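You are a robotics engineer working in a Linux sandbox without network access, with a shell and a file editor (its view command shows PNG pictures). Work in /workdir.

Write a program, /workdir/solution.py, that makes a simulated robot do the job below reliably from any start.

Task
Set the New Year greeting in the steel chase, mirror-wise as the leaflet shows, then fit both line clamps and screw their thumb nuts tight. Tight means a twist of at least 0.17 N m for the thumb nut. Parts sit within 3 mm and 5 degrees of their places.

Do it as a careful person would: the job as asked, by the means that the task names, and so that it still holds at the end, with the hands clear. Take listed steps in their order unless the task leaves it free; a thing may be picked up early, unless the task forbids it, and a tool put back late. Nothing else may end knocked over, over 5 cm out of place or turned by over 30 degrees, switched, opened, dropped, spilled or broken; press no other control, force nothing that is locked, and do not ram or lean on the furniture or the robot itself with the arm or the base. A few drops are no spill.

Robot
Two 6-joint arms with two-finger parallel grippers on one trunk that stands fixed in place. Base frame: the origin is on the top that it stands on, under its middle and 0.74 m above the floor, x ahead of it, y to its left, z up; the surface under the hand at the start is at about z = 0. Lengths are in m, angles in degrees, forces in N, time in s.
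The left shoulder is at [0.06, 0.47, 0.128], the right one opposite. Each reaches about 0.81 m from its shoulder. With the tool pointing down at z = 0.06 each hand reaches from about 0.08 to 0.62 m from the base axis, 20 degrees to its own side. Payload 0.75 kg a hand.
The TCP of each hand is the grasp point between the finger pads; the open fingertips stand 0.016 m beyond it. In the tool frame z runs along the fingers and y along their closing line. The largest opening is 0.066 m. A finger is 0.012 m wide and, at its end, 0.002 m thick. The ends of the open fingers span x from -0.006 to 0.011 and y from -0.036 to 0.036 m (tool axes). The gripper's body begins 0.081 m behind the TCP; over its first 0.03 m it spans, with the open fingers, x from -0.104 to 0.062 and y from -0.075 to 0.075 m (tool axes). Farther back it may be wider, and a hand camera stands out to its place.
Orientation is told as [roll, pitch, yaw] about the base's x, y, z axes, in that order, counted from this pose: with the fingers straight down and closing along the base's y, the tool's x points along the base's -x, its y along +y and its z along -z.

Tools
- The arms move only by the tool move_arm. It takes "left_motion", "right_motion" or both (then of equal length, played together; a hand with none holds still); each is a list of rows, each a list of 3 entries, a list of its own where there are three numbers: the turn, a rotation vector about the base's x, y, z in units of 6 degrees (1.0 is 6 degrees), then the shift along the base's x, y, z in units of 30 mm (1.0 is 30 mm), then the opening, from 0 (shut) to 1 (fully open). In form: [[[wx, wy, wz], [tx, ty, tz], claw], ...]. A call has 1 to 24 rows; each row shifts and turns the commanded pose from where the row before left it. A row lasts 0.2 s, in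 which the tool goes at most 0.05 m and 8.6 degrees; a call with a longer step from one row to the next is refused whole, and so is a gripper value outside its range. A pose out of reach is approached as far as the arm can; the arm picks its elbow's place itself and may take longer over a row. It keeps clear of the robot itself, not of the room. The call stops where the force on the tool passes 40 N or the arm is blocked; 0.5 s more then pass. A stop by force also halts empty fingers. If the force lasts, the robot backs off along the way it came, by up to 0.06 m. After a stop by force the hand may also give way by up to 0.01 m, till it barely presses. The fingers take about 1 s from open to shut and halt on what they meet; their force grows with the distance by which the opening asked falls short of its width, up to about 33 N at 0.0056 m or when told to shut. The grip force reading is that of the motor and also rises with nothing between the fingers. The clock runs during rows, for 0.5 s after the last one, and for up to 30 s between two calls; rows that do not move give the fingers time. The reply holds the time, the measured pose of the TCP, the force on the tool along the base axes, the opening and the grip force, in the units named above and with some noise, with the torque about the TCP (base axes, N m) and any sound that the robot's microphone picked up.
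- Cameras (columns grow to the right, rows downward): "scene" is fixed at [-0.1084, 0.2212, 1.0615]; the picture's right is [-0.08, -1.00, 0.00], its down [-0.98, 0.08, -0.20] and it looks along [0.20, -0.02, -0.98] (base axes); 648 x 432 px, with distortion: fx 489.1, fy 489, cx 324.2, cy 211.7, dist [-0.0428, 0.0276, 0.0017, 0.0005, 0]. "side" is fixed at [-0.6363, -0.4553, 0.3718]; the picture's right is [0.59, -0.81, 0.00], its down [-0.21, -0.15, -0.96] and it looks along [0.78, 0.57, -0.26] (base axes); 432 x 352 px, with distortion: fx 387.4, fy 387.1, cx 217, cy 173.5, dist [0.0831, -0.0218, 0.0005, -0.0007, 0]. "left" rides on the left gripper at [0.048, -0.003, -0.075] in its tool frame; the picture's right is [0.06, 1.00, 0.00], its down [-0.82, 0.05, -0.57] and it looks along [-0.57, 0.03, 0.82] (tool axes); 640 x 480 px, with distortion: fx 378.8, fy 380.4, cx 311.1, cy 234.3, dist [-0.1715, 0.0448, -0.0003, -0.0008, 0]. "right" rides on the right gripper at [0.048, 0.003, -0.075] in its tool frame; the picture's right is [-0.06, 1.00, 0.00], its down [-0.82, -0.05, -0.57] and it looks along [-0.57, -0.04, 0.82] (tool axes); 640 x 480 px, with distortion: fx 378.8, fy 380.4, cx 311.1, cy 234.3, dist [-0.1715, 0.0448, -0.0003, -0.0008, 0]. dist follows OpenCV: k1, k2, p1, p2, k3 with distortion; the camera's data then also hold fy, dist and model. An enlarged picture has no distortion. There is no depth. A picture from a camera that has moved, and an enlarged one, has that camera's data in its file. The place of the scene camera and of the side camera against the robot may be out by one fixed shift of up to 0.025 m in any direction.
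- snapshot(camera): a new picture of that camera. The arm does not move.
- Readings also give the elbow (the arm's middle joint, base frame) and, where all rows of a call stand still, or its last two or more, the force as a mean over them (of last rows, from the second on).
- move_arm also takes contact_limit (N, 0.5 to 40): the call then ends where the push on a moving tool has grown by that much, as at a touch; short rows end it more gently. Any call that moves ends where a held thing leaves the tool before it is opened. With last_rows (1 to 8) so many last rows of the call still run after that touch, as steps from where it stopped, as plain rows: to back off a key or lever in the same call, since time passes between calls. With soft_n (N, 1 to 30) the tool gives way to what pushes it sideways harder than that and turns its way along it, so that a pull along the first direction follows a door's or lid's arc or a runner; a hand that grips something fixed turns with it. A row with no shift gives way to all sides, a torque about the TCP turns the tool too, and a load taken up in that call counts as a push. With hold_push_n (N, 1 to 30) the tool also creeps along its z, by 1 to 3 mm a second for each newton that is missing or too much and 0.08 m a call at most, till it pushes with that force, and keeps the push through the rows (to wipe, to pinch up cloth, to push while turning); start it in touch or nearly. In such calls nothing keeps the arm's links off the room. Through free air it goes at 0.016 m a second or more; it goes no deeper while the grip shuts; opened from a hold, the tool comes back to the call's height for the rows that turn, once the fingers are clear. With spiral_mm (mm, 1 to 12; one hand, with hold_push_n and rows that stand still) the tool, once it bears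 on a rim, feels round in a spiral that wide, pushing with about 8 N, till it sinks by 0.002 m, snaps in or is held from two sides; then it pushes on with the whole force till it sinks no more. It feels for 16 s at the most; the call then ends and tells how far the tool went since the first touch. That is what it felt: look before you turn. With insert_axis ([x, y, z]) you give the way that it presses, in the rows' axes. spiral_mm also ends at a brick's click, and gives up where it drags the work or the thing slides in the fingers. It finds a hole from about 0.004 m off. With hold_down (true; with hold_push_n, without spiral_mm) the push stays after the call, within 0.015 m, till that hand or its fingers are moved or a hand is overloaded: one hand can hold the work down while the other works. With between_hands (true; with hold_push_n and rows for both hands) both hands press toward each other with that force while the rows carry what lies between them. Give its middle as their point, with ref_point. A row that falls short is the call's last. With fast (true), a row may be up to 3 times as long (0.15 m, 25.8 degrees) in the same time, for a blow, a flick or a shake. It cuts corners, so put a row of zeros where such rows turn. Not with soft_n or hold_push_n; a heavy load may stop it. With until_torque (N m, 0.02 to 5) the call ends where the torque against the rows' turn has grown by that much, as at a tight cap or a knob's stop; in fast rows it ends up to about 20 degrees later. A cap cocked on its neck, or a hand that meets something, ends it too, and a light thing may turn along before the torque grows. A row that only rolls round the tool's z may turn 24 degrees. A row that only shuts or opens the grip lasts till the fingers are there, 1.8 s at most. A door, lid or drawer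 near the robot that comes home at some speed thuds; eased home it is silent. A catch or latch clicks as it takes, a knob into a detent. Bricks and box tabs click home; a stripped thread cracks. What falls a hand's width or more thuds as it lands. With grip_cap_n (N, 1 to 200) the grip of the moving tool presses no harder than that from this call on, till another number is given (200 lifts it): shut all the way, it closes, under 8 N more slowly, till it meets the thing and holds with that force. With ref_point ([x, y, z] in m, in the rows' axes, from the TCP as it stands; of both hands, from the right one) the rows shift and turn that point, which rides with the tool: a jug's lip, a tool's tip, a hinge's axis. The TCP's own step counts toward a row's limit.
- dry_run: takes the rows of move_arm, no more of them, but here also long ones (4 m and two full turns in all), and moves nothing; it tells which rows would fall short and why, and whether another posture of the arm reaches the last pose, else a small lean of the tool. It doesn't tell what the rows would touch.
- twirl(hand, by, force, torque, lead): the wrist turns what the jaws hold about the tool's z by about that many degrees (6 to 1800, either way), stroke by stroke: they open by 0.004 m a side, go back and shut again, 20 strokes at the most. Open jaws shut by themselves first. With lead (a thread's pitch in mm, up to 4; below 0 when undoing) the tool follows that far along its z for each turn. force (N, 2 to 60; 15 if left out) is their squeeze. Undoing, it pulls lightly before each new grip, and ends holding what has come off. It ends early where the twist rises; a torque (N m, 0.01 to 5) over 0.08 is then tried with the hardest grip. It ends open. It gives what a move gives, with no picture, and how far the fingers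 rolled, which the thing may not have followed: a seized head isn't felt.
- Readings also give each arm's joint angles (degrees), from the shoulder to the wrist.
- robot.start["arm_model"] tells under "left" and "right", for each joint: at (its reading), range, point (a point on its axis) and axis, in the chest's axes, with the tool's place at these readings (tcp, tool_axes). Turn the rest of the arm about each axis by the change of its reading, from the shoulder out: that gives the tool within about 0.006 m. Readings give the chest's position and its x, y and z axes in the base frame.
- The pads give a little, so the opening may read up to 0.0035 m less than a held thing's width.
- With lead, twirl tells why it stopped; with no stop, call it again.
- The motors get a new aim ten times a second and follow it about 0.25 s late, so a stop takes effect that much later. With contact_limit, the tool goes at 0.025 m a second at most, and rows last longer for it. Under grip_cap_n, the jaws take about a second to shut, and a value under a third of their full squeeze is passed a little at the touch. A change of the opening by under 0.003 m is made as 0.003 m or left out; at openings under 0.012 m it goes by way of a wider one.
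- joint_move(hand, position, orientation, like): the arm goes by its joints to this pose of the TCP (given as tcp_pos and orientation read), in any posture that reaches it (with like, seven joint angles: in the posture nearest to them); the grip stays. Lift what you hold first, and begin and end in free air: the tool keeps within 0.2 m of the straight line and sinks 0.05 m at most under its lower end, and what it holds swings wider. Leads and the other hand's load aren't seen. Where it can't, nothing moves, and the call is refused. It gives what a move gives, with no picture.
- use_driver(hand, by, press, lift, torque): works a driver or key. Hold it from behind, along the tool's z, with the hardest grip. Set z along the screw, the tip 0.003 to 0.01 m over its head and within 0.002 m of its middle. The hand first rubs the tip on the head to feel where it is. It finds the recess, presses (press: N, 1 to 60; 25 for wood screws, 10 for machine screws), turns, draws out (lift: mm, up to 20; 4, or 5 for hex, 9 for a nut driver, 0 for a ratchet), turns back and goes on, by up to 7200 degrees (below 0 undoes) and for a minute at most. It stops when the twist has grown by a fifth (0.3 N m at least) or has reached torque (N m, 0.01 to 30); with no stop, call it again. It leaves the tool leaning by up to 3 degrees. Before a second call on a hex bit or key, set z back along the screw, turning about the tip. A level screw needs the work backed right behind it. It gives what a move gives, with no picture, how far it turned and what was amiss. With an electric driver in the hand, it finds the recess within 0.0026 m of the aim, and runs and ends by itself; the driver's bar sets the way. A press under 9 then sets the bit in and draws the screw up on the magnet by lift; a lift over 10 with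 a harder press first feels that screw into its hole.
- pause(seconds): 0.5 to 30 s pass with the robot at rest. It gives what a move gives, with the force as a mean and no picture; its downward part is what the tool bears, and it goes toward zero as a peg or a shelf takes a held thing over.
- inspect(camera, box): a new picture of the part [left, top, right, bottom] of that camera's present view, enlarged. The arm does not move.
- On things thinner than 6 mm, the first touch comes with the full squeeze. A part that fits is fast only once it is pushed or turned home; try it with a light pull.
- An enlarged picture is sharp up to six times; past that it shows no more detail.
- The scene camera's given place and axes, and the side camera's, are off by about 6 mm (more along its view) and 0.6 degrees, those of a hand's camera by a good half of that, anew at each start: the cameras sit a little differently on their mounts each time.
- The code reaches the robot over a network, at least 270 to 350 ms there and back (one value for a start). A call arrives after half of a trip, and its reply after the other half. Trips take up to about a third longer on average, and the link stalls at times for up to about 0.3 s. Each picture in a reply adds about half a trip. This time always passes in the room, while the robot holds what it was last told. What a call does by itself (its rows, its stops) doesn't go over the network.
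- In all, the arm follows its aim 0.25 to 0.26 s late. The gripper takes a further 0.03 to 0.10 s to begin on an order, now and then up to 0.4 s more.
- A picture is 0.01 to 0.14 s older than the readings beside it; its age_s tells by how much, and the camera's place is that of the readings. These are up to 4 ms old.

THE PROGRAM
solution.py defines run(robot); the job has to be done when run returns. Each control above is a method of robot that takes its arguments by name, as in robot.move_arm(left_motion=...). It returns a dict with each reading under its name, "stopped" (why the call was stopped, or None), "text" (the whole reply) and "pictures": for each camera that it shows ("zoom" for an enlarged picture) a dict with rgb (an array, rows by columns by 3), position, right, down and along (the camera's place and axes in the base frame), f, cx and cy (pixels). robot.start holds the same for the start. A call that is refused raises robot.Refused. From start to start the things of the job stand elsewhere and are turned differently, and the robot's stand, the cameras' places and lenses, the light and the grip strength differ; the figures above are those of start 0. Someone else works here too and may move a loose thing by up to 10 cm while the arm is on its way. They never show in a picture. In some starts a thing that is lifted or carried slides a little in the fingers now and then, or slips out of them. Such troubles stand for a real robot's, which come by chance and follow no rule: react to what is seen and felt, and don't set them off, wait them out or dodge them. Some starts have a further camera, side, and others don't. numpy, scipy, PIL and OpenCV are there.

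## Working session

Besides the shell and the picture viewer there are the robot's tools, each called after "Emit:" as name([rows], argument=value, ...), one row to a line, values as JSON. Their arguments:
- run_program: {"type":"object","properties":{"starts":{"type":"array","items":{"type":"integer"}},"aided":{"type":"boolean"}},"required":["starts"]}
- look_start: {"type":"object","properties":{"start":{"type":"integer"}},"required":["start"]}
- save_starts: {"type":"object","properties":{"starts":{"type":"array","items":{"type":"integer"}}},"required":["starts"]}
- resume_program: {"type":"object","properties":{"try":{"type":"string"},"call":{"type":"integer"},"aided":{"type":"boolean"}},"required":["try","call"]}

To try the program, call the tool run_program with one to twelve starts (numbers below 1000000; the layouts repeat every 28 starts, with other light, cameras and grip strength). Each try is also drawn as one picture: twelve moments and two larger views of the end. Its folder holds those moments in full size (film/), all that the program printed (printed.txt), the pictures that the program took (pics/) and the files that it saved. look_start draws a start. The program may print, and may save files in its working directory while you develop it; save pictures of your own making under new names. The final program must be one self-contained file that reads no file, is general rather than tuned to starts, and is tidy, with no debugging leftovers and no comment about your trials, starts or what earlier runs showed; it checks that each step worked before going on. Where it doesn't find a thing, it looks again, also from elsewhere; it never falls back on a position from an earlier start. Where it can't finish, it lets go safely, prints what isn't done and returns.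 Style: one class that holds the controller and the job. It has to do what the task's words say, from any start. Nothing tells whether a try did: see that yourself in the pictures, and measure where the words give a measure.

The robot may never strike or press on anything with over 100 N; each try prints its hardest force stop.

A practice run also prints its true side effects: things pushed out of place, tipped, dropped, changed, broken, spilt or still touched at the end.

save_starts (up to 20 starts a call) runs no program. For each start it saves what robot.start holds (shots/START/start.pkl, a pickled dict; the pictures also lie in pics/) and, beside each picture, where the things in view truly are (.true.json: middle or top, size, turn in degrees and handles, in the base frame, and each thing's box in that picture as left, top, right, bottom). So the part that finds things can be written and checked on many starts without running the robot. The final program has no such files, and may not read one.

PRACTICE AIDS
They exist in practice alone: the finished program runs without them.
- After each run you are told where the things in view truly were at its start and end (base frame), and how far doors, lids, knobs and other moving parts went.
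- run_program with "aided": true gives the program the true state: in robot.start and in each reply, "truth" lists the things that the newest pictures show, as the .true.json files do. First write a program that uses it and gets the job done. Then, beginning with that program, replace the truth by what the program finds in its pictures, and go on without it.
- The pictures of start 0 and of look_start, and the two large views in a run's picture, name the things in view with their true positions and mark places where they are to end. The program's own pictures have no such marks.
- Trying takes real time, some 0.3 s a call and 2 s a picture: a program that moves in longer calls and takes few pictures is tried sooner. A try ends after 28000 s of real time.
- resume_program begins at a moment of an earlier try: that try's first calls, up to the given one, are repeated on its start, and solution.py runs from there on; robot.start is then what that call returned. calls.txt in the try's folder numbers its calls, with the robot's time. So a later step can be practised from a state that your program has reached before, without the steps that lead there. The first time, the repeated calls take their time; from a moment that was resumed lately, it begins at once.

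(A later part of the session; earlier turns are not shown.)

```bash
cd /workdir && wc -l src/*.py && cat src/c_job.py
```

```text
  318 src/a_head.py
  625 src/b_core.py
  804 src/c_job.py
    2 src/d_run.py
 1749 total
    # ------------------------------------------------------------------ finding the things

    def outside(self, point):
        """How far a point lies outside the area of the trays and the chase, beyond which tall things may stand."""
        if len(self.area) < 3:
            return np.inf
        return max(-cv2.pointPolygonTest(cv2.convexHull(np.float32(self.area)), tuple(point[:2]), True), 0)

    def look_from(self, arm, goal):
        arm.claw = arm.claw if self.held(arm) else FULL_OPENING
        with suppress(self.Blocked, self.robot.Refused):
            self.travel(arm, goal)
            self.move(arm, goal, rest=1)
        return self.look(arm)

    def view(self, arm, point, height=105.0, twist=0.0):
        """A picture with a point of the table well before the hand's camera, or None."""
        heading = bearing(point[:2] - arm.shoulder[:2]) + twist
        for swing in (0, 60, -60, 120, -120):
            for back in (45, 10, 110):
                goal = shift(*point[:2], height) @ turn("z", heading + swing) @ shift(-back) @ DOWN
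                if self.outside(goal[:3, 3]) < 25 and self.reaches(arm, goal):
                    return self.look_from(arm, goal)
        return None

    def best_view(self, goals):
        """A picture from one of some poses, each given with its cost, by whichever arm gets there best."""
        option = self.best(Record(arm=arm, poses=[goal], cost=cost) for goal, cost in goals for arm in self.arms)
        return option and self.look_from(option.arm, *option.poses)

    def nearest_arm(self, point):
        return min(self.arms, key=lambda arm: distances(point, arm.shoulder[:2]))

    def note_felt(self, picture):
        """Mark the points of the table where a picture shows the felt of a tray."""
        points = apply(invert(self.camera(picture)), np.c_[TABLE, np.full(len(TABLE), FELT)])
        pixels = project(picture, points)[None]
        shown = (sample(self.unhidden(picture), pixels, 0)[0] > .99) & (points[:, 2] > 20)
        felt = np.float32(shown & is_felt(sample(cv2.blur(picture.image, (5, 5)), pixels)[0]))
        self.felt |= cv2.blur(felt.reshape(GRID.shape[1:]), (3, 3)).ravel() > .5
        self.area = np.unique(np.r_[self.area, TABLE[self.felt]], axis=0)

    def overviews(self):
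        """Wide pictures of the table: the fixed camera's first, then the hands' from the side and from above."""
        for arm in self.arms:
            self.park(arm)
        yield self.as_picture(self.robot.snapshot(camera="scene")["pictures"]["scene"])
        for arm in self.arms:
            self.move(arm, shift(250, 400 * arm.side, 220) @ turn("z", -90 * arm.side) @ DOWN, rest=1)
            yield self.look(arm)
            self.park(arm)
        for arm in self.arms if len(self.area) else ():
            yield self.view(arm, self.area.mean(0), 180)

    def find_chase(self, arm=None):
        """Look for the chase all over the table, and make sure of it from close by."""
        for picture in filter(None, self.overviews()):
            self.note_felt(picture)
            origin = shift(250)
            scores = self.search(picture, self.unhidden(picture), invert(self.camera(picture)) @ origin, "chase",
                                 300, range(0, 360, 5), 2.5)
            for score, place in self.peaks(*scores, 2.5, 3, 60):
                middle = (origin @ place)[:3, 3]
                if score - self.outside(middle) / 300 > .33:
                    self.restart(self.chase, origin @ place, spread((25, 25, .2), (.05, .05, 6)))
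                    if self.close_in(arm or self.nearest_arm(middle)):
                        return
        raise self.Setback("the chase is not to be found")

    def close_in(self, arm):
        """Measure the chase from three sides, and with it the errors of an arm and its camera."""
        seen = 0
        for height, twist, reach in ((130, 0, 60), (80, 35, 8), (70, -30, 8)):
            picture = self.view(arm, self.where(self.chase)[:3, 3], height, twist)
            if not picture:
                return False
            if not seen and not self.held(arm):
                self.track_fingers(picture)
            if not self.track(picture, self.chase, reach, range(-15, 16, 3) if reach > 10 else (-2, 0, 2)):
                break
            self.note_felt(picture)
            self.area = np.r_[self.area, apply(self.where(self.chase), box_corners(self.chase.size))[:4, :2]]
            seen += 1
        arm.calibrated = seen > 1
        return arm.calibrated

    def sight_chase(self, picture):
        """Measure the chase, which a touch or another hand may have shifted; gives the picture back."""
        before = self.where(self.chase)
        self.loosen(self.chase, spread((.7, .7, .02), (.005, .005, .3)))
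        if not self.track(picture, self.chase, 8, (-3, 0, 3), .5):
            self.loosen(self.chase, spread((30, 30, .02), (.005, .005, 10)))
            if not self.track(picture, self.chase, 130, range(-45, 46, 3), .7):
                self.rise(picture.arm)
                if not self.close_in(picture.arm):
                    self.find_chase(picture.arm)
                raise self.Setback("the chase was lost from sight")
        if np.linalg.norm(difference(self.where(self.chase), before) / spread(8, 4)) > 1:
            raise self.Setback("the chase has moved")
        return picture

    def adopt(self, find, thing=None):
        """Take a find for the present pose of a thing, or for a new thing.

        What looks the same when turned is taken to stand most nearly as it did, or else as the chase does.
        """
        sigma, repeat = spread((4, 4, .3 if find.on_felt else 2), (.2, .2, 4)), REPEATS.get(find.kind, 360)
        turned = wrap(bearing(self.where(thing or self.chase)[:3, 0]) - bearing(find.pose[:3, 0]))
        pose = find.pose @ turn("z", repeat * round(turned / repeat))
        thing = thing or self.new_thing(find.kind, pose, sigma)
        self.restart(thing, pose, sigma)
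        thing.merit, thing.on_felt = find.merit, find.on_felt

    def take_stock(self, picture, centre, reach):
        """Note the pieces that stand in the trays round a point; gives what looks like a missing one elsewhere."""
        strays = []
        for find in self.spot(picture, centre, reach):
            there = [thing for thing in self.pieces() if distances(self.where(thing)[:3, 3], find.pose[:2, 3]) < 11
                     and (find.kind, thing.kind, find.on_felt) != ("nut", "clamp", False)]
            if not there and find.kind == "space" and "space" not in self.missing():
                continue  # a nut that stands on its rim looks the same
            if not there and find.on_felt:
                self.adopt(find)
            elif not there and find.kind in self.missing() and find.merit > (.35 if find.kind == "space" else .5):
                strays.append(Stray(find.kind, find.pose, SIZES[find.kind][:2], find.kind == "nut"))
            elif there and there[0].carrier is None and there[0].merit < find.merit:
                if there[0].kind != find.kind:
                    self.forget(there.pop(0))
                self.adopt(find, *there[:1])
        return strays

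    def forget(self, thing):
        self.things = [other for other in self.things if other is not thing]
        for step in self.steps:
            step.thing = None if step.thing is thing else step.thing

    def lose(self, thing):
        """Give a thing up; it is to be looked for where it was, and along the way that it was carried."""
        now = self.where(thing)[:3, 3]
        if thing.on_felt and thing.carrier is None:
            self.vacated.append(now)
        carried = any(thing.carrier is arm for arm in self.arms)
        self.last_seen = list(np.linspace(now, thing.origin[:3, 3] if carried else now, 6)[:, :2])
        self.forget(thing)

    def missing(self):
        """The kinds of piece of which fewer are known than the job needs."""
        needed, known = [step.kind for step in self.steps], [thing.kind for thing in self.things]
        return sorted({kind for kind in needed if known.count(kind) < needed.count(kind)})

    def survey(self):
        """Make sure that no piece is missing; a second search looks from another side."""
        if not (self.sweep(0) or self.sweep(70)):
            raise self.Setback("not to be found: " + ", ".join(self.missing()))
        self.last_seen = []

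    def sweep(self, twist):
        """Look over the table until no piece is missing: where one was lost, the trays, then round them."""
        unseen, lost, examined = np.ones(len(TABLE), bool), self.last_seen, []
        centre = lost[2] if lost else self.tool(max(self.arms, key=lambda arm: not arm.parked))[:2, 3]
        while self.missing():
            gaps = distances(TABLE, TABLE[self.felt])
            if lost:
                gaps = np.minimum(gaps + 30, distances(TABLE, lost) - 70)
            gaps = np.minimum(gaps, distances(TABLE, self.where(self.chase)[:2, 3]) / 2 + 30)
            rings = np.where(unseen, np.ceil(np.maximum(gaps - 10, 0) / 50), np.inf)
            if rings.min() > 3:
                return False
            first = np.argmin(rings * 2000 + distances(TABLE, centre))
            centre = TABLE[(rings == rings[first]) & (distances(TABLE, TABLE[first]) < 85)].mean(0)
            unseen[first] = False
            picture = self.view(self.nearest_arm(centre), centre, twist=twist)
            if not picture:
                unseen &= distances(TABLE, [centre, TABLE[first]]) > 40
                continue
            strays = self.take_stock(picture, centre, 90)
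            self.note_felt(picture)
            points = apply(invert(self.camera(picture)), np.c_[TABLE, np.full(len(TABLE), 25)])
            clear = sample(cv2.erode(self.unhidden(picture), np.ones((61, 61)), borderValue=0),
                           project(picture, points)[None], 0)[0]
            unseen &= (clear < .99) | (distances(TABLE, centre) > 80)
            if lost or rings.min() > 0:
                strays += [patch for kind in self.missing() for patch in self.patches(picture, kind, centre, 105)]
                for stray in strays:
                    place = stray.pose[:3, 3]
                    if stray.kind in self.missing() and self.outside(place) < 130 and distances(place, examined) > 15:
                        self.rescue(stray.kind, place, known=[stray] * stray.sure)
                        examined.append(place[:2])
        return True

    # ------------------------------------------------------------------ picking up

    @staticmethod
    def grasp(step, heading, tilt, room):
        """The tool's pose in the frame of a piece, with the fingers `room` away from its neighbour in the line."""
        width, _, top = SIZES[step.kind]
        depth, away = GRIP_DEPTHS[step.kind], -step.line.way
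        overhang = max(.7 * depth * np.tan(tilt * DEGREE) * np.cos(heading * DEGREE) * away, 0)
        along = 6.0 if step.kind == "clamp" else away * np.clip(6 + room + overhang - width / 2, 0, width / 2 + 1)
        corner = 5 * np.sin(abs(tilt) * DEGREE) * (step.kind == "clamp")
        tip = (0, 0, TIP[2]) if step.kind == "nut" else TIP
        return shift(along, 0, top - depth + corner) @ hand_pose(heading, tilt, tip)

    @staticmethod
    def span(thing, grasp):
        """A thing's width between the fingers."""
        return thing.size[0] if thing.kind == "nut" else np.abs(grasp[:2, 1]) @ thing.size[:2]

    def crowding(self, thing, grasp, pose):
        """How far the open hand would reach into other things when it grasps a thing that is at `pose`."""
        half = self.span(thing, grasp) / 2 + 5
        fingers = [(x, side * (half + y), z) for x, z, thick in FINGER_HULL for y in (0, thick) for side in (-1, 1)]
        points = apply(pose @ grasp, np.r_[fingers, BODY])
        points, worst = points[points[:, 2] < 36], 0.0
        for other in self.things:
            if other is not thing:
                inside = other.size * (.5, .5, 0) + 2 - np.abs(apply(invert(self.where(other)), points))
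                inside[:, 2] = 2 * (self.top(other) + 1.5 - points[:, 2])
                worst = inside.min(1).max(initial=worst)
        return worst

    def wariness(self, goal):
        """What speaks against closing the fingers along a line on which they have just failed."""
        return sum(3 * (line @ goal[:3, 1]) ** 4 for line in self.fumbled[-3:])

    def destination(self, arm, step, grasp):
        """A step's place in the chase; a nut goes there turned so that the arm's wrist is straight."""
        if step.kind != "nut":
            return step.place
        pose = self.where(self.chase) @ step.place
        return step.place @ turn("z", bearing(pose[:3, 3] - arm.shoulder) - bearing(-(pose @ grasp)[:3, 0]))

    def grips(self, step, things, headings):
        """All ways to take one of these things, each with what it costs."""
        tilts = [0] if step.kind == "nut" else [0, 8, -8, 16, -16, 24, -24, 32, -32]
        for thing, heading, tilt in product(things, range(0, 360, 30) if step.kind == "nut" else headings, tilts):
            grasp = self.grasp(step, heading, tilt, 2 if thing.on_felt else 5)
            cost = abs(tilt) / 8 + (tilt < 0) * .3 + self.crowding(thing, grasp, self.where(thing)) + thing.misses
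            cost += (step.kind == "nut") * self.wariness(self.where(thing) @ grasp)
            for arm in self.arms:
                yield Record(arm=arm, thing=thing, grasp=grasp, cost=cost)

    def transfer(self, grip, target, cost=0.0):
        """The option of taking a thing by a grip and bringing it to `target`."""
        return Record(arm=grip.arm, thing=grip.thing, grasp=grip.grasp, target=target, cost=grip.cost + cost,
                      poses=[self.where(grip.thing) @ grip.grasp, target @ grip.grasp])

    def free_places(self, near):
        """The nearest places in the trays that have been emptied, well apart."""
        taken, free = [self.where(thing)[:2, 3] for thing in self.loose() if thing.kind != "lump"], []
        for place in sorted(self.vacated, key=lambda place: distances(place, near[:2])):
            if distances(place, taken) > 32:
                taken.append(place[:2])
                free.append(shift(*place[:2], FELT))
        return free[:4]

    def fetch(self, step):
        """Pick up a piece for a step; one that no grip takes to its place is first stood elsewhere."""
        things = [step.thing] if step.thing else [thing for thing in self.loose() if thing.kind == step.kind]
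        chase = self.where(self.chase)
        option = self.best(self.transfer(grip, chase @ self.destination(grip.arm, step, grip.grasp))
                           for grip in self.grips(step, things, (0, 180)))
        if option:
            self.pick(option.arm, option.thing, option.grasp)
            if step.kind == "space" and option.arm.opening > DEPTH - .25:
< truncated lines 272-507 >
...ce, edge, depth):
        """Lower the held piece toward `place` till its foot is `depth` below an edge, feeling for the way in."""
        thing = self.held(arm)
        self.move(arm, self.holding(arm, shift(z=edge - 5.5 - place[2, 3]) @ place), pace=3)
        if self.in_chase(thing)[2, 3] > edge - depth:
            # After the spiral, only a stop tells what the arm's command is.
            lower = [shift(z=-down) @ arm.aim for down in range(2, 12, 2)]
            if not (self.play(arm, [arm.aim] * 2, hold_push_n=4, spiral_mm=3, insert_axis=[0, 0, -1])["stopped"]
                    or self.play(arm, lower, contact_limit=2)["stopped"]):
                arm.goal = self.tool(arm)
                self.start_afresh(arm)
            if self.in_chase(thing)[2, 3] > edge - depth:
                raise self.Setback(f"the {thing.kind} does not go in")

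    def approach(self, arm, place, clear):
        """Carry the held piece to `clear` millimetres above a place in the chase."""
        self.travel(arm, self.holding(arm, place))
        seen = False
        for height in (clear + 18, clear + 6):
            self.descend(arm, self.holding(arm, place), [height])
            seen |= self.sight_held(arm)
        if not seen:
            raise self.Setback(f"the {self.held(arm).kind} has shifted in the fingers")
        self.descend(arm, self.holding(arm, place), [clear])

    def line_end(self, step):
        """How far the part of a line that is set before a step reaches, counted toward its closed end."""
        if not step.before:
            return SLOT_END
        return step.line.way * self.in_chase(step.before.thing)[0, 3] - step.before.thing.size[0] / 2

    def set_type(self, arm, step):
        """Lower a type into the slot behind its neighbour and slide it up to its place."""
        thing, way = step.thing, step.line.way
        short = max(way * step.place[0, 3] + thing.size[0] / 2 - self.line_end(step), 0) + 5
        entry = shift(-way * short) @ step.place
        self.approach(arm, entry, CHASE_TOP - SLOT_FLOOR + 4)
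        self.thread(arm, entry, CHASE_TOP, 2.5)
        push = 0.0
        for _ in range(5):
            self.move(arm, self.holding(arm, shift(way * push) @ step.place), pace=2.5)
            short = way * (step.place - self.in_chase(thing))[0, 3]
            if short < .5 or push >= 7:
                break
            push = min(push + short, 7)
        if self.in_chase(thing)[2, 3] > CHASE_TOP - 2.5:
            raise self.Setback(f"the {thing.kind} has come out of the slot")
        self.release(arm, shift(self.in_chase(thing)[0, 3], step.line.y, SLOT_FLOOR), self.chase)

    def fit_clamp(self, arm, step):
        """Thread a clamp over its stud and lower it into the slot, which is tighter than the hole.

        Leaning toward an outer corner and drawn that way against the stud, its foot is over the slot's middle.
        """
        def leaning(side, pull, height):
            return (step.place @ shift(CLAMP_HOLE + pull, side * pull, height - SLOT_FLOOR)
                    @ turn("y", 2.3) @ turn("x", -2.3 * side) @ shift(-CLAMP_HOLE))

        self.approach(arm, leaning(0, 0, SLOT_FLOOR), STUD_TOP - SLOT_FLOOR + 4)
        self.thread(arm, leaning(0, 0, SLOT_FLOOR), STUD_TOP, 3)
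        for side in (1, -1):
            if self.in_chase(step.thing)[2, 3] > CHASE_TOP - 1.8:
                self.move(arm, *[self.holding(arm, leaning(side, 2, height))
                                 for height in (CHASE_TOP + 5, SLOT_FLOOR + 2)], pace=2)
        if self.in_chase(step.thing)[2, 3] > CHASE_TOP - 1.8:
            self.thread(arm, step.place, CHASE_TOP, 1.8)
        self.move(arm, self.holding(arm, shift(z=.5) @ step.place), pace=1)
        self.release(arm, step.place, self.chase)

    def start_nut(self, arm, step):
        """Put a nut on its stud and give it its first turn."""
        place = self.destination(arm, step, invert(step.thing.pose.value))
        self.approach(arm, place, STUD_TOP - NUT_START + 4)
        self.thread(arm, place, STUD_TOP, 1.3)
        self.sight_held(arm)
        if np.linalg.norm((self.in_chase(step.thing) - place)[:3, 3]) > 2:
            raise self.Setback("the nut does not sit on its stud")
        self.restart(step.thing, shift(z=-.4) @ place, spread((.3, .3, 1), (1, 1, .1)), self.chase)
        with suppress(self.Blocked):
            self.roll(arm, max(-self.free_arc(arm, step.thing)[0], 30))
        self.grip(arm, arm.opening + 12)

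    def check(self, picture, step):
        """See that a piece that has been let go sits in its place; the next type will close a small gap."""
        arm, thing, step.done = picture.arm, step.thing, False
        if not self.track(picture, thing, 4, (-3, 0, 3)):
            self.rise(arm, arm.goal[2, 3] + 20)
            if not self.track(self.look(arm), thing, 4, (-3, 0, 3)):
                self.confirm(arm, thing)
                self.restart(thing, self.in_chase(thing), spread(.5, .5), self.chase)
        follower = next((other.kind for other in self.steps if other.before is step), None)
        along = {"clamp": 1.5, None: 2.5}.get(follower, 8)
        snug = shift(.4 * step.line.way) @ step.place
        if (np.abs(pose_step(invert(snug) @ self.in_chase(thing))) > spread((along, 1.5, 2), 4)).any():
            raise self.Setback(f"the {step.kind} does not sit in its place")
        step.done = True

    def look_into_chase(self, place):
        above = self.where(self.chase) @ place @ shift(z=45)
        picture = self.best_view((above @ hand_pose(heading, 0), heading % 180 / 90) for heading in range(0, 360, 90))
        return picture and self.sight_chase(picture)

    def review(self, step):
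        """Look again at a type that has been set; if it has been upset since, it is to be set anew."""
        picture = self.look_into_chase(self.in_chase(step.thing))
        if picture:
            self.loosen(step.thing, spread((2, .3, .3), .5))
            self.check(picture, step)

    def proofread(self):
        for step in self.steps:
            if step.kind not in ("clamp", "nut") and not step.proved:
                self.review(step)
                step.proved = True

    def clear_behind(self, step):
        """Take back to the trays whatever stands behind a step's place in its line."""
        for later in self.steps:
            if later.before is step:
                self.clear_behind(later)
                later.done = False
                if later.thing and self.over_chase(self.where(later.thing)[:3, 3]):
                    self.restage(later, [later.thing])

    def check_stud(self, step):
        """Look whether a nut that is missing has stayed on its stud; it then only has to be screwed down."""
        picture = self.look_into_chase(step.place)
        if picture:
            step.thing = self.new_thing("nut", step.place, spread(1, 1))
            self.restart(step.thing, shift(z=-1) @ step.place, spread((.4, .4, 2.5), (3, 3, .1)), self.chase)
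            if not self.track(picture, step.thing, 4, least=.7):
                self.forget(step.thing)

    # ------------------------------------------------------------------ screwing

    def over_nut(self, arm, nut, heading, inset=.5):
        """The pose for gripping a nut on its stud, `inset` farther onto the pads than the tool's axis."""
        foot = self.where(nut)[:3, 3]
        tips = max(foot[2] + 2, NUT_SEAT + 3)
        heading += bearing(foot - arm.shoulder)
        return shift(*foot[:2], tips + TIP[2]) @ turn("z", heading) @ DOWN @ shift(-inset)

    def free_arc(self, arm, nut):
        """The headings between which a hand can roll over a nut without meeting the robot itself."""
        nearer = shift(*self.where(nut)[:2, 3] * -5 / np.hypot(*self.where(nut)[:2, 3]))
        free = [side for side in range(-160, 161, 10) if self.reaches(arm, nearer @ self.over_nut(arm, nut, side))]
        arc = max(np.split(free or [0], np.flatnonzero(np.diff(free) > 10) + 1), key=len)
        return arc[0], arc[-1]

    def roll(self, arm, degrees):
        """Turn a gripped nut down along its thread; tells whether it met resistance."""
        poses = [arm.aim @ turn("z", degrees * part) @ shift(z=PITCH * degrees * part / 360)
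                 for part in np.linspace(0, 1, int(degrees / 14) + 2)[1:]]
        stopped = self.play(arm, poses, until_torque=.13)["stopped"]
        arm.goal = self.tool(arm)
        return bool(stopped)

    def take_nut(self, arm, nut, *how):
        """Grip a nut on its stud, clear of the clamp."""
        arm.claw, goal = nut.size[0] + 11, self.over_nut(arm, nut, *how)
        if distances(goal[:3, 3], self.tool(arm)[:2, 3]) > 15:
            self.travel(arm, goal)
        self.move(arm, shift(z=goal[2, 3] + 24 - arm.goal[2, 3]) @ arm.goal)
        self.jump(arm, shift(z=24) @ goal)
        self.descend(arm, goal, [10])
        picture = self.look(arm)
        self.sight_chase(picture)
        self.loosen(nut, spread((.05, .05, .7), .05))
        if not self.track(picture, nut, 4, least=.4) and self.in_chase(nut)[2, 3] > NUT_START - 2:
            self.confirm(arm, nut)
            raise self.Setback("the nut is not on its stud")
        self.arrive(arm, self.over_nut(arm, nut, *how), (1.5, 2, 1.6))
        self.grip(arm, 0)
        if abs(arm.opening - nut.size[0]) > 3:
            raise self.Setback("the fingers did not take the nut squarely")

    def wring(self, arm, inset):
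        """Turn on in small steps till the nut is well over tight or the pads slip; gives the greatest twist."""
        twists = []
        for _ in range(24):
            aim = arm.aim @ shift(inset) @ turn("z", 4) @ shift(-inset)
            reply = self.play(arm, [aim] * 4)
            twists.append(-np.dot(reply[arm.name + "_ft_torque"], arm.reading[:3, 2]))
            if twists[-1] > NUT_TORQUE + .15 or max(twists[:-10], default=0) > NUT_TORQUE:
                break
        arm.goal = self.tool(arm)
        return max(twists)

    def room_to_screw(self, nut):
        """The arm that is to screw a nut down, and the headings at which its strokes end and begin."""
        for arm in sorted(self.arms, key=lambda arm: self.strain(arm, self.over_nut(arm, nut, 0)) + arm.parked):
            last, first = self.free_arc(arm, nut)
            if first - last >= 100:
                return arm, last, first
        raise self.Setback("no hand has room to turn the nut")

    def screw_nut(self, nut):
        """Run a nut down stroke by stroke, then tighten it; the last twist is always a forward one."""
        arm, last, first = self.room_to_screw(nut)
        seated = tight = False
        for _ in range(30):
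            self.take_nut(arm, nut, *(((first + last) / 2 + 45, 3.0) if seated else (first,)))
            low = self.in_chase(nut)[2, 3] < NUT_SEAT + 2.2
            try:
                if seated:
                    tight, seated = low and self.wring(arm, 3.0) > NUT_TORQUE + .07, False
                else:
                    seated = self.roll(arm, first - last) and low
                    nut.pose.value = shift(z=0 if seated else PITCH * (last - first) / 360) @ nut.pose.value
            except self.Blocked:
                here = wrap(bearing(-arm.goal[:3, 0]) - bearing(arm.goal[:3, 3] - arm.shoulder))
                last, first = max((last, here - 30), (here + 10, first), key=lambda arc: arc[1] - arc[0])
            self.grip(arm, nut.size[0] + 11)
            if tight:
                return
            if first - last < 70:
                break
        raise self.Setback("the nut does not come tight")

    # ------------------------------------------------------------------ the job

    def put_in(self, step):
        """Bring a type or a clamp to its place; a try that has failed may have upset its neighbour."""
        self.clear_behind(step)
        self.survey()
        if step.tried and step.before:
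            self.review(step.before)
        arm, step.tried = self.fetch(step), True
        (self.fit_clamp if step.kind == "clamp" else self.set_type)(arm, step)
        self.move(arm, shift(z=32) @ arm.goal)
        self.check(self.sight_chase(self.look(arm)), step)

    def lock(self, step):
        """Put a nut on its stud and screw it tight."""
        self.proofread()
        if not step.thing and "nut" in self.missing():
            self.check_stud(step)
        if not (step.thing and step.thing.carrier is self.chase):
            self.survey()
            self.start_nut(self.fetch(step), step)
        self.screw_nut(step.thing)
        step.done = True

    def carry_out(self):
        """Do the first step that is not done yet."""
        step = self.pending()[0]
        (self.lock if step.kind == "nut" else self.put_in)(step)

    def recover(self):
        """Get both hands into free air, with nothing in them."""
        for arm in self.arms:
            thing = self.held(arm)
            if thing and arm.opening < 6:
                self.lose(thing)
            elif thing:
                self.put_back(arm)
            elif not arm.claw:
                self.grip(arm, arm.opening + 11)
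            self.rise(arm)
        for thing in self.loose():
            if thing.kind == "lump":
                self.lose(thing)

    def persist(self, action):
        """Do something, starting it anew after each setback, up to a limit."""
        reasons = []
        while True:
            try:
                if reasons:
                    self.recover()
                return action()
            except (self.Setback, self.robot.Refused) as setback:
                reasons.append(str(setback))
                self.setbacks += 1
                if len(reasons) > 11 or self.setbacks > 70 or sum("to be found" in text for text in reasons) > 1:
                    raise self.Setback(reasons[-1]) from None

    def prepare(self):
        self.find_chase()
        for arm in self.arms:
            if not arm.calibrated and not self.close_in(arm):
                raise self.Setback(f"the {arm.name} hand's camera does not see the chase")
        self.survey()

    def withdraw(self):
        """Put down whatever is still held and take both hands away."""
        self.recover()
        for arm in sorted(self.arms, key=lambda arm: arm.parked):
            self.park(arm)

    def run(self):
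        try:
            self.persist(self.prepare)
            while self.pending():
                self.persist(self.carry_out)
            print("The greeting is set, both clamps are fitted and both nuts are tight.")
        except self.Setback as reason:
            print(f"Stopped ({reason}). Not done:",
                  ", ".join(f"{step.kind} of the line {step.line.name}" for step in self.pending()))
        self.setbacks = 0
        try:
            self.persist(self.withdraw)
        except self.Setback as reason:
            print(f"The hands are not clear ({reason}).")
```

```bash
cd /workdir && cat src/d_run.py && cat dev/tail2.py && cat dev/build.sh && cat dev/ed.py
```

```text
def run(robot):
    Typesetter(robot).run()
# ======================= dev only
import pickle, json, time, traceback, glob, os
np.set_printoptions(precision=1, suppress=True, linewidth=200)
RESUME=None
LIMIT=10
NOTES=[];SPY=None;FITS=[];SETBACKS=[];SAVES={};DEPTHS=[0]
def note(*a):
    NOTES.append(f'[{SPY.n} {SPY.t:.0f}s] '+' '.join(str(x) for x in a))
def six(T):
    v=pose_step(T); v[3:]/=DEGREE; return v
class Spy:
    def __init__(s, robot):
        s.r=robot; s.start=robot.start; s.Refused=robot.Refused; s.log={}; s.t=0; s.n=RESUME[1] if RESUME else 0; s.last=s.start; s.truth=s.start.get('truth'); s.pics=[]; s.truths={}
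    def __getattr__(s, name):
        def call(**kw):
            s.n+=1
            try: r=getattr(s.r,name)(**kw)
            except s.Refused as e:
                s.log[s.n]=(name,kw,e.args); note('REFUSED',name,e); raise
            s.t=r.get('time_s',s.t)
            if 'left_opening' in r: s.last=r
            if name=='snapshot': s.pics.append(s.n); s.truth=r.get('truth'); s.truths[s.n]=s.truth
            s.log[s.n]=(name,kw,{k:v for k,v in r.items() if k not in('pictures','truth','text')})
            if r.get('stopped'): note('STOP',r['stopped'][:90])
            odd=[l[:200] for l in r.get('text','').split('\n') if not l.startswith(('left_','right_','chest','time_s','taken','stopped','every row','stops so far')) and 'joints allow' not in l and l]
            if odd: note('TEXT',[o[:110] for o in odd])
            return r
        return call
NAMES={'blank':'space','h':'H','a':'A','p':'P','y':'Y','star':'star','two':'2','nought':'0','seven':'7','line':'clamp','steel':'chase'}
def truth_list(T):
    out=[]
    for t in T or []:
        w=t['name'].split();k=NAMES.get(w[0]) or NAMES.get(w[1],t['name'])
        out.append((k,shift(*np.array(t['centre'])*1e3)@turn('z',t['yaw']),t.get('tilt',0)))
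    return out
def near_truth(p):
    T=[(distances(q[:3,3],p[:2]),k,q[:3,3],t) for k,q,t in truth_list(SPY.truth) if k!='chase']
    return 'true {1} {2} tilt {3}'.format(*min(T,key=lambda x:x[0])) if T else ''
class Dev(Typesetter):
    class Setback(Exception):
        def __init__(s,*a):
            super().__init__(*a); note('SETBACK',*a); SETBACKS.append(f'{SPY.n}:{str(a[0])[:50]}')
    class Blocked(Setback): pass
    def fit(self, picture, mask, shape, seen, expected, covariance, spans):
        f=super().fit(picture, mask, shape, seen, expected, covariance, spans)
        kind=[k for k,v in self.shapes.items() if v is shape]
        self.lastfit=f;self.lastlike=1
        if spans[0]!=4: FITS.append(dict(call=getattr(picture,'call',0),kind=kind[0] if kind else 'fingers',start=seen,expected=expected,cov=covariance,seen=f.seen,share=f.share,shown=f.shown,surprise=f.surprise,spans=spans,op=picture.arm.opening if picture.arm else 0,mask=cv2.imencode('.png',(mask*255).astype(np.uint8))[1]))
        return f
    def likeness(self,*a):
        self.lastlike=super().likeness(*a); return self.lastlike
    def look(self, arm):
        p=super().look(arm); p.call=SPY.n; FITS.append(dict(call=p.call,kind='camera',arm=arm.name,tool=self.tool(arm),seat=arm.seat.value,op=arm.opening,chase=self.where(self.chase))); return p
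    def track(self, picture, thing, *a, **k):
        g=super().track(picture, thing, *a, **k); f=self.lastfit
        note('   track',thing.kind,'held' if thing.carrier is picture.arm else '','OK' if g else 'FAIL',f'sh {f.share:.2f} vis {f.shown:.2f} like {self.lastlike:.2f} surp {f.surprise:.1f}',f.step/spread(1,1))
        return g
    def track_fingers(self,p):
        g=super().track_fingers(p); note('   fingers',g,p.arm.seat.value[:3,3]); return g
    def spot(self,p,c,r,*a):
        f=super().spot(p,c,r,*a)
        if f or not a: note('   spot',np.array(c[:2]),r,' '.join(f'{x.kind}:{x.merit:.2f}@{x.pose[0,3]:.0f},{x.pose[1,3]:.0f},{x.pose[2,3]:.0f}/{bearing(x.pose[:3,0]):.0f}' for x in f))
        return f
    def best(self,options):
        o=super().best(options)
        if not o: note(' NO PLAN')
        elif hasattr(o,'thing'): note(' plan',o.arm.name,o.thing.kind,f'cost {o.cost:.1f} head {bearing(-o.grasp[:3,0]):.0f} tilt {np.degrees(np.arcsin(o.grasp[2,0])):.0f}',o.poses[0][:2,3],*(('->',o.target[:3,3],'J',*[np.degrees(self.joints_for(o.arm,p))[3:].round() for p in o.poses]) if o.thing.kind=='lump' else ()))
        return o
    def size_up(self,kind,place,*a):
        l=super().size_up(kind,place,*a);note(' LUMP',kind,place[:2],*((six(self.where(l))[[0,1,2,5]],l.size[:2]) if l else ('none',)),near_truth(place));return l
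    def pattern(self,l,side):
        b=super().pattern(l,side);note('  black',side,round(b,2));return b
    def state(self,tag,arm):
        th=self.held(arm);r=SPY.last;C=self.where(self.chase)
        note('  '+tag,six(self.in_chase(th)) if th else '','err',C[:3,:3].T@(self.tool(arm)-arm.goal)[:3,3],'F',C[:3,:3].T@r[arm.name+'_ft_force'],'op',round(arm.opening,1))
    def pick(self,arm,thing,grasp):
        super().pick(arm,thing,grasp); note('  picked',(thing.pose.value-invert(grasp))[:3,3],'op',round(arm.opening,1),'N',SPY.last[arm.name+'_grip_force'])
    def arrive(self,arm,goal,*a):
        n=SPY.n
        try: super().arrive(arm,goal,*a)
        finally: note('  arrive',(invert(goal)@self.tool(arm))[:3,3],'calls',SPY.n-n)
    def approach(self,arm,*a):
        super().approach(arm,*a); self.state('above',arm)
    def thread(self,arm,*a):
        n=SPY.n
        try: super().thread(arm,*a)
        finally: self.state(f'sunk/{SPY.n-n}',arm)
    def release(self,arm,*a):
        self.state('release',arm); super().release(arm,*a)
    def check(self,arm,step):
        try: super().check(arm,step)
        finally:
            if step.thing: note('  PLACED',step.kind,six(invert(step.place)@self.in_chase(step.thing)),'chase',six(self.where(self.chase))[[0,1,5]])
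    def roll(self,arm,deg):
        r=super().roll(arm,deg); note('  roll',r,'j',np.degrees(arm.joints[5]).round(),'T',round(-np.dot(SPY.last[arm.name+'_ft_torque'],arm.reading[:3,2]),2),'op',round(arm.opening,1)); return r
    def free_arc(self,arm,nut):
        n=len(NOTES);r=super().free_arc(arm,nut);del NOTES[n:];note('  ARC',arm.name,r);return r
    def take_nut(self,arm,nut,*a):
        super().take_nut(arm,nut,*a); note('  NUT',self.in_chase(nut)[:3,3].round(1),'chase',six(self.where(self.chase))[[0,1,5]])
    def wring(self,arm,*a):
        n=SPY.n;r=super().wring(arm,*a)
        note('  WRING',round(r,2),' '.join(f"{-np.dot(SPY.log[k][2][arm.name+'_ft_torque'],arm.reading[:3,2]):.2f}/{SPY.log[k][2][arm.name+'_opening']*1e3:.1f}" for k in range(n+1,SPY.n+1))); return r
    def save(self):
        SAVES[SPY.n]=pickle.dumps({k:v for k,v in vars(self).items() if k not in('robot','shapes','lastfit','prepare','done')})
    @property
    def done(self): return next((i for i,s in enumerate(self.steps) if not s.done),99)
    def carry_out(self):
        if len(SETBACKS)>LIMIT: raise RuntimeError('too many setbacks')
        self.save(); note('STEP',self.done,self.pending()[0].kind); super().carry_out()
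    def review(self,step):
        note(' REVIEW',step.kind); super().review(step)
    def screw_nut(self,step):
        self.save(); super().screw_nut(step)
def run(robot):
    global SPY
    SPY=Spy(robot); job=None; t0=time.process_time()
    try:
        if RESUME:
            job=Dev.__new__(Dev); vars(job).update(pickle.loads(pickle.load(open(f'/workdir/runs/{RESUME[0]}/log.pkl','rb'))['saves'][RESUME[1]]))
            job.robot=SPY; job.shapes={k:shape_of(k) for k in SIZES}; job.prepare=lambda:None
            for a in job.arms:
                if not hasattr(a,'mount'):
                    a.lag=np.zeros(6)
                    a.mount=invert(a.reading)@job.as_picture(SPY.snapshot(camera=a.name)['pictures'][a.name]).place
        else: job=Dev(SPY)
        job.run()
    except Exception:
        note(traceback.format_exc()); print(traceback.format_exc()[-300:])
    SPY.snapshot(camera='scene')
    T=truth_list(SPY.truth);C=[p for k,p,_ in T if k=='chase']
    if C and job:
        C=C[0].copy();C[2,3]=0;worst=[]
        for s in job.steps[:-2]:
            E=[(np.linalg.norm((d:=invert(s.place@shift(z=SIZES[s.kind][2]/2))@invert(C)@p)[:3,3]),abs(wrap(bearing(d[:3,0]))),t) for k,p,t in T if k==s.kind]
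            e=min(E) if E else (99,0,0); worst.append(e)
        note('TRUTH',' '.join(f'{s.kind}:{e[0]:.1f}/{e[1]:.0f}/{e[2]}' for s,e in zip(job.steps,worst)))
        print('worst',np.max(worst,0))
    open('notes.txt','w').write('\n'.join(NOTES)+'\n'); pickle.dump(dict(log=SPY.log,fits=FITS,pics=SPY.pics,saves=SAVES,truths=SPY.truths),open('log.pkl','wb'))
    print('cpu',round(time.process_time()-t0),'setbacks',len(SETBACKS),[s for s in SETBACKS if 'slipped' not in s][:8])
#!/bin/bash
# build.sh [RUN CALL] : dev build (EXP=file appends an experiment);  build.sh final : clean build
cd /workdir
if [ "$1" = final ]; then cat src/a_head.py src/b_core.py src/c_job.py src/d_run.py > solution.py
else cat src/a_head.py src/b_core.py src/c_job.py dev/tail2.py $EXP > solution.py
  [ -n "$1" ] && sed -i "s/^RESUME=None/RESUME=('$1',$2)/" solution.py; fi
python -m py_compile solution.py
A,B,C,T='/workdir/src/a_head.py','/workdir/src/b_core.py','/workdir/src/c_job.py','/workdir/dev/tail2.py'
def sub(f,a,b):
    s=open(f).read(); assert s.count(a)==1,(f,a,s.count(a)); open(f,'w').write(s.replace(a,b))
def method(f,name,text):
    """replace a whole method (with its decorator)"""
    import re
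    s=open(f).read(); m=re.search(r'(    @staticmethod\n)?    def '+name+r'\(.*?(?=\n    (@staticmethod|def |# ----)|\Z)',s,re.S); assert m,name
    open(f,'w').write(s[:m.start()]+(text.strip('\n')+'\n' if text else '')+s[m.end()+(0 if text else 1):])
```

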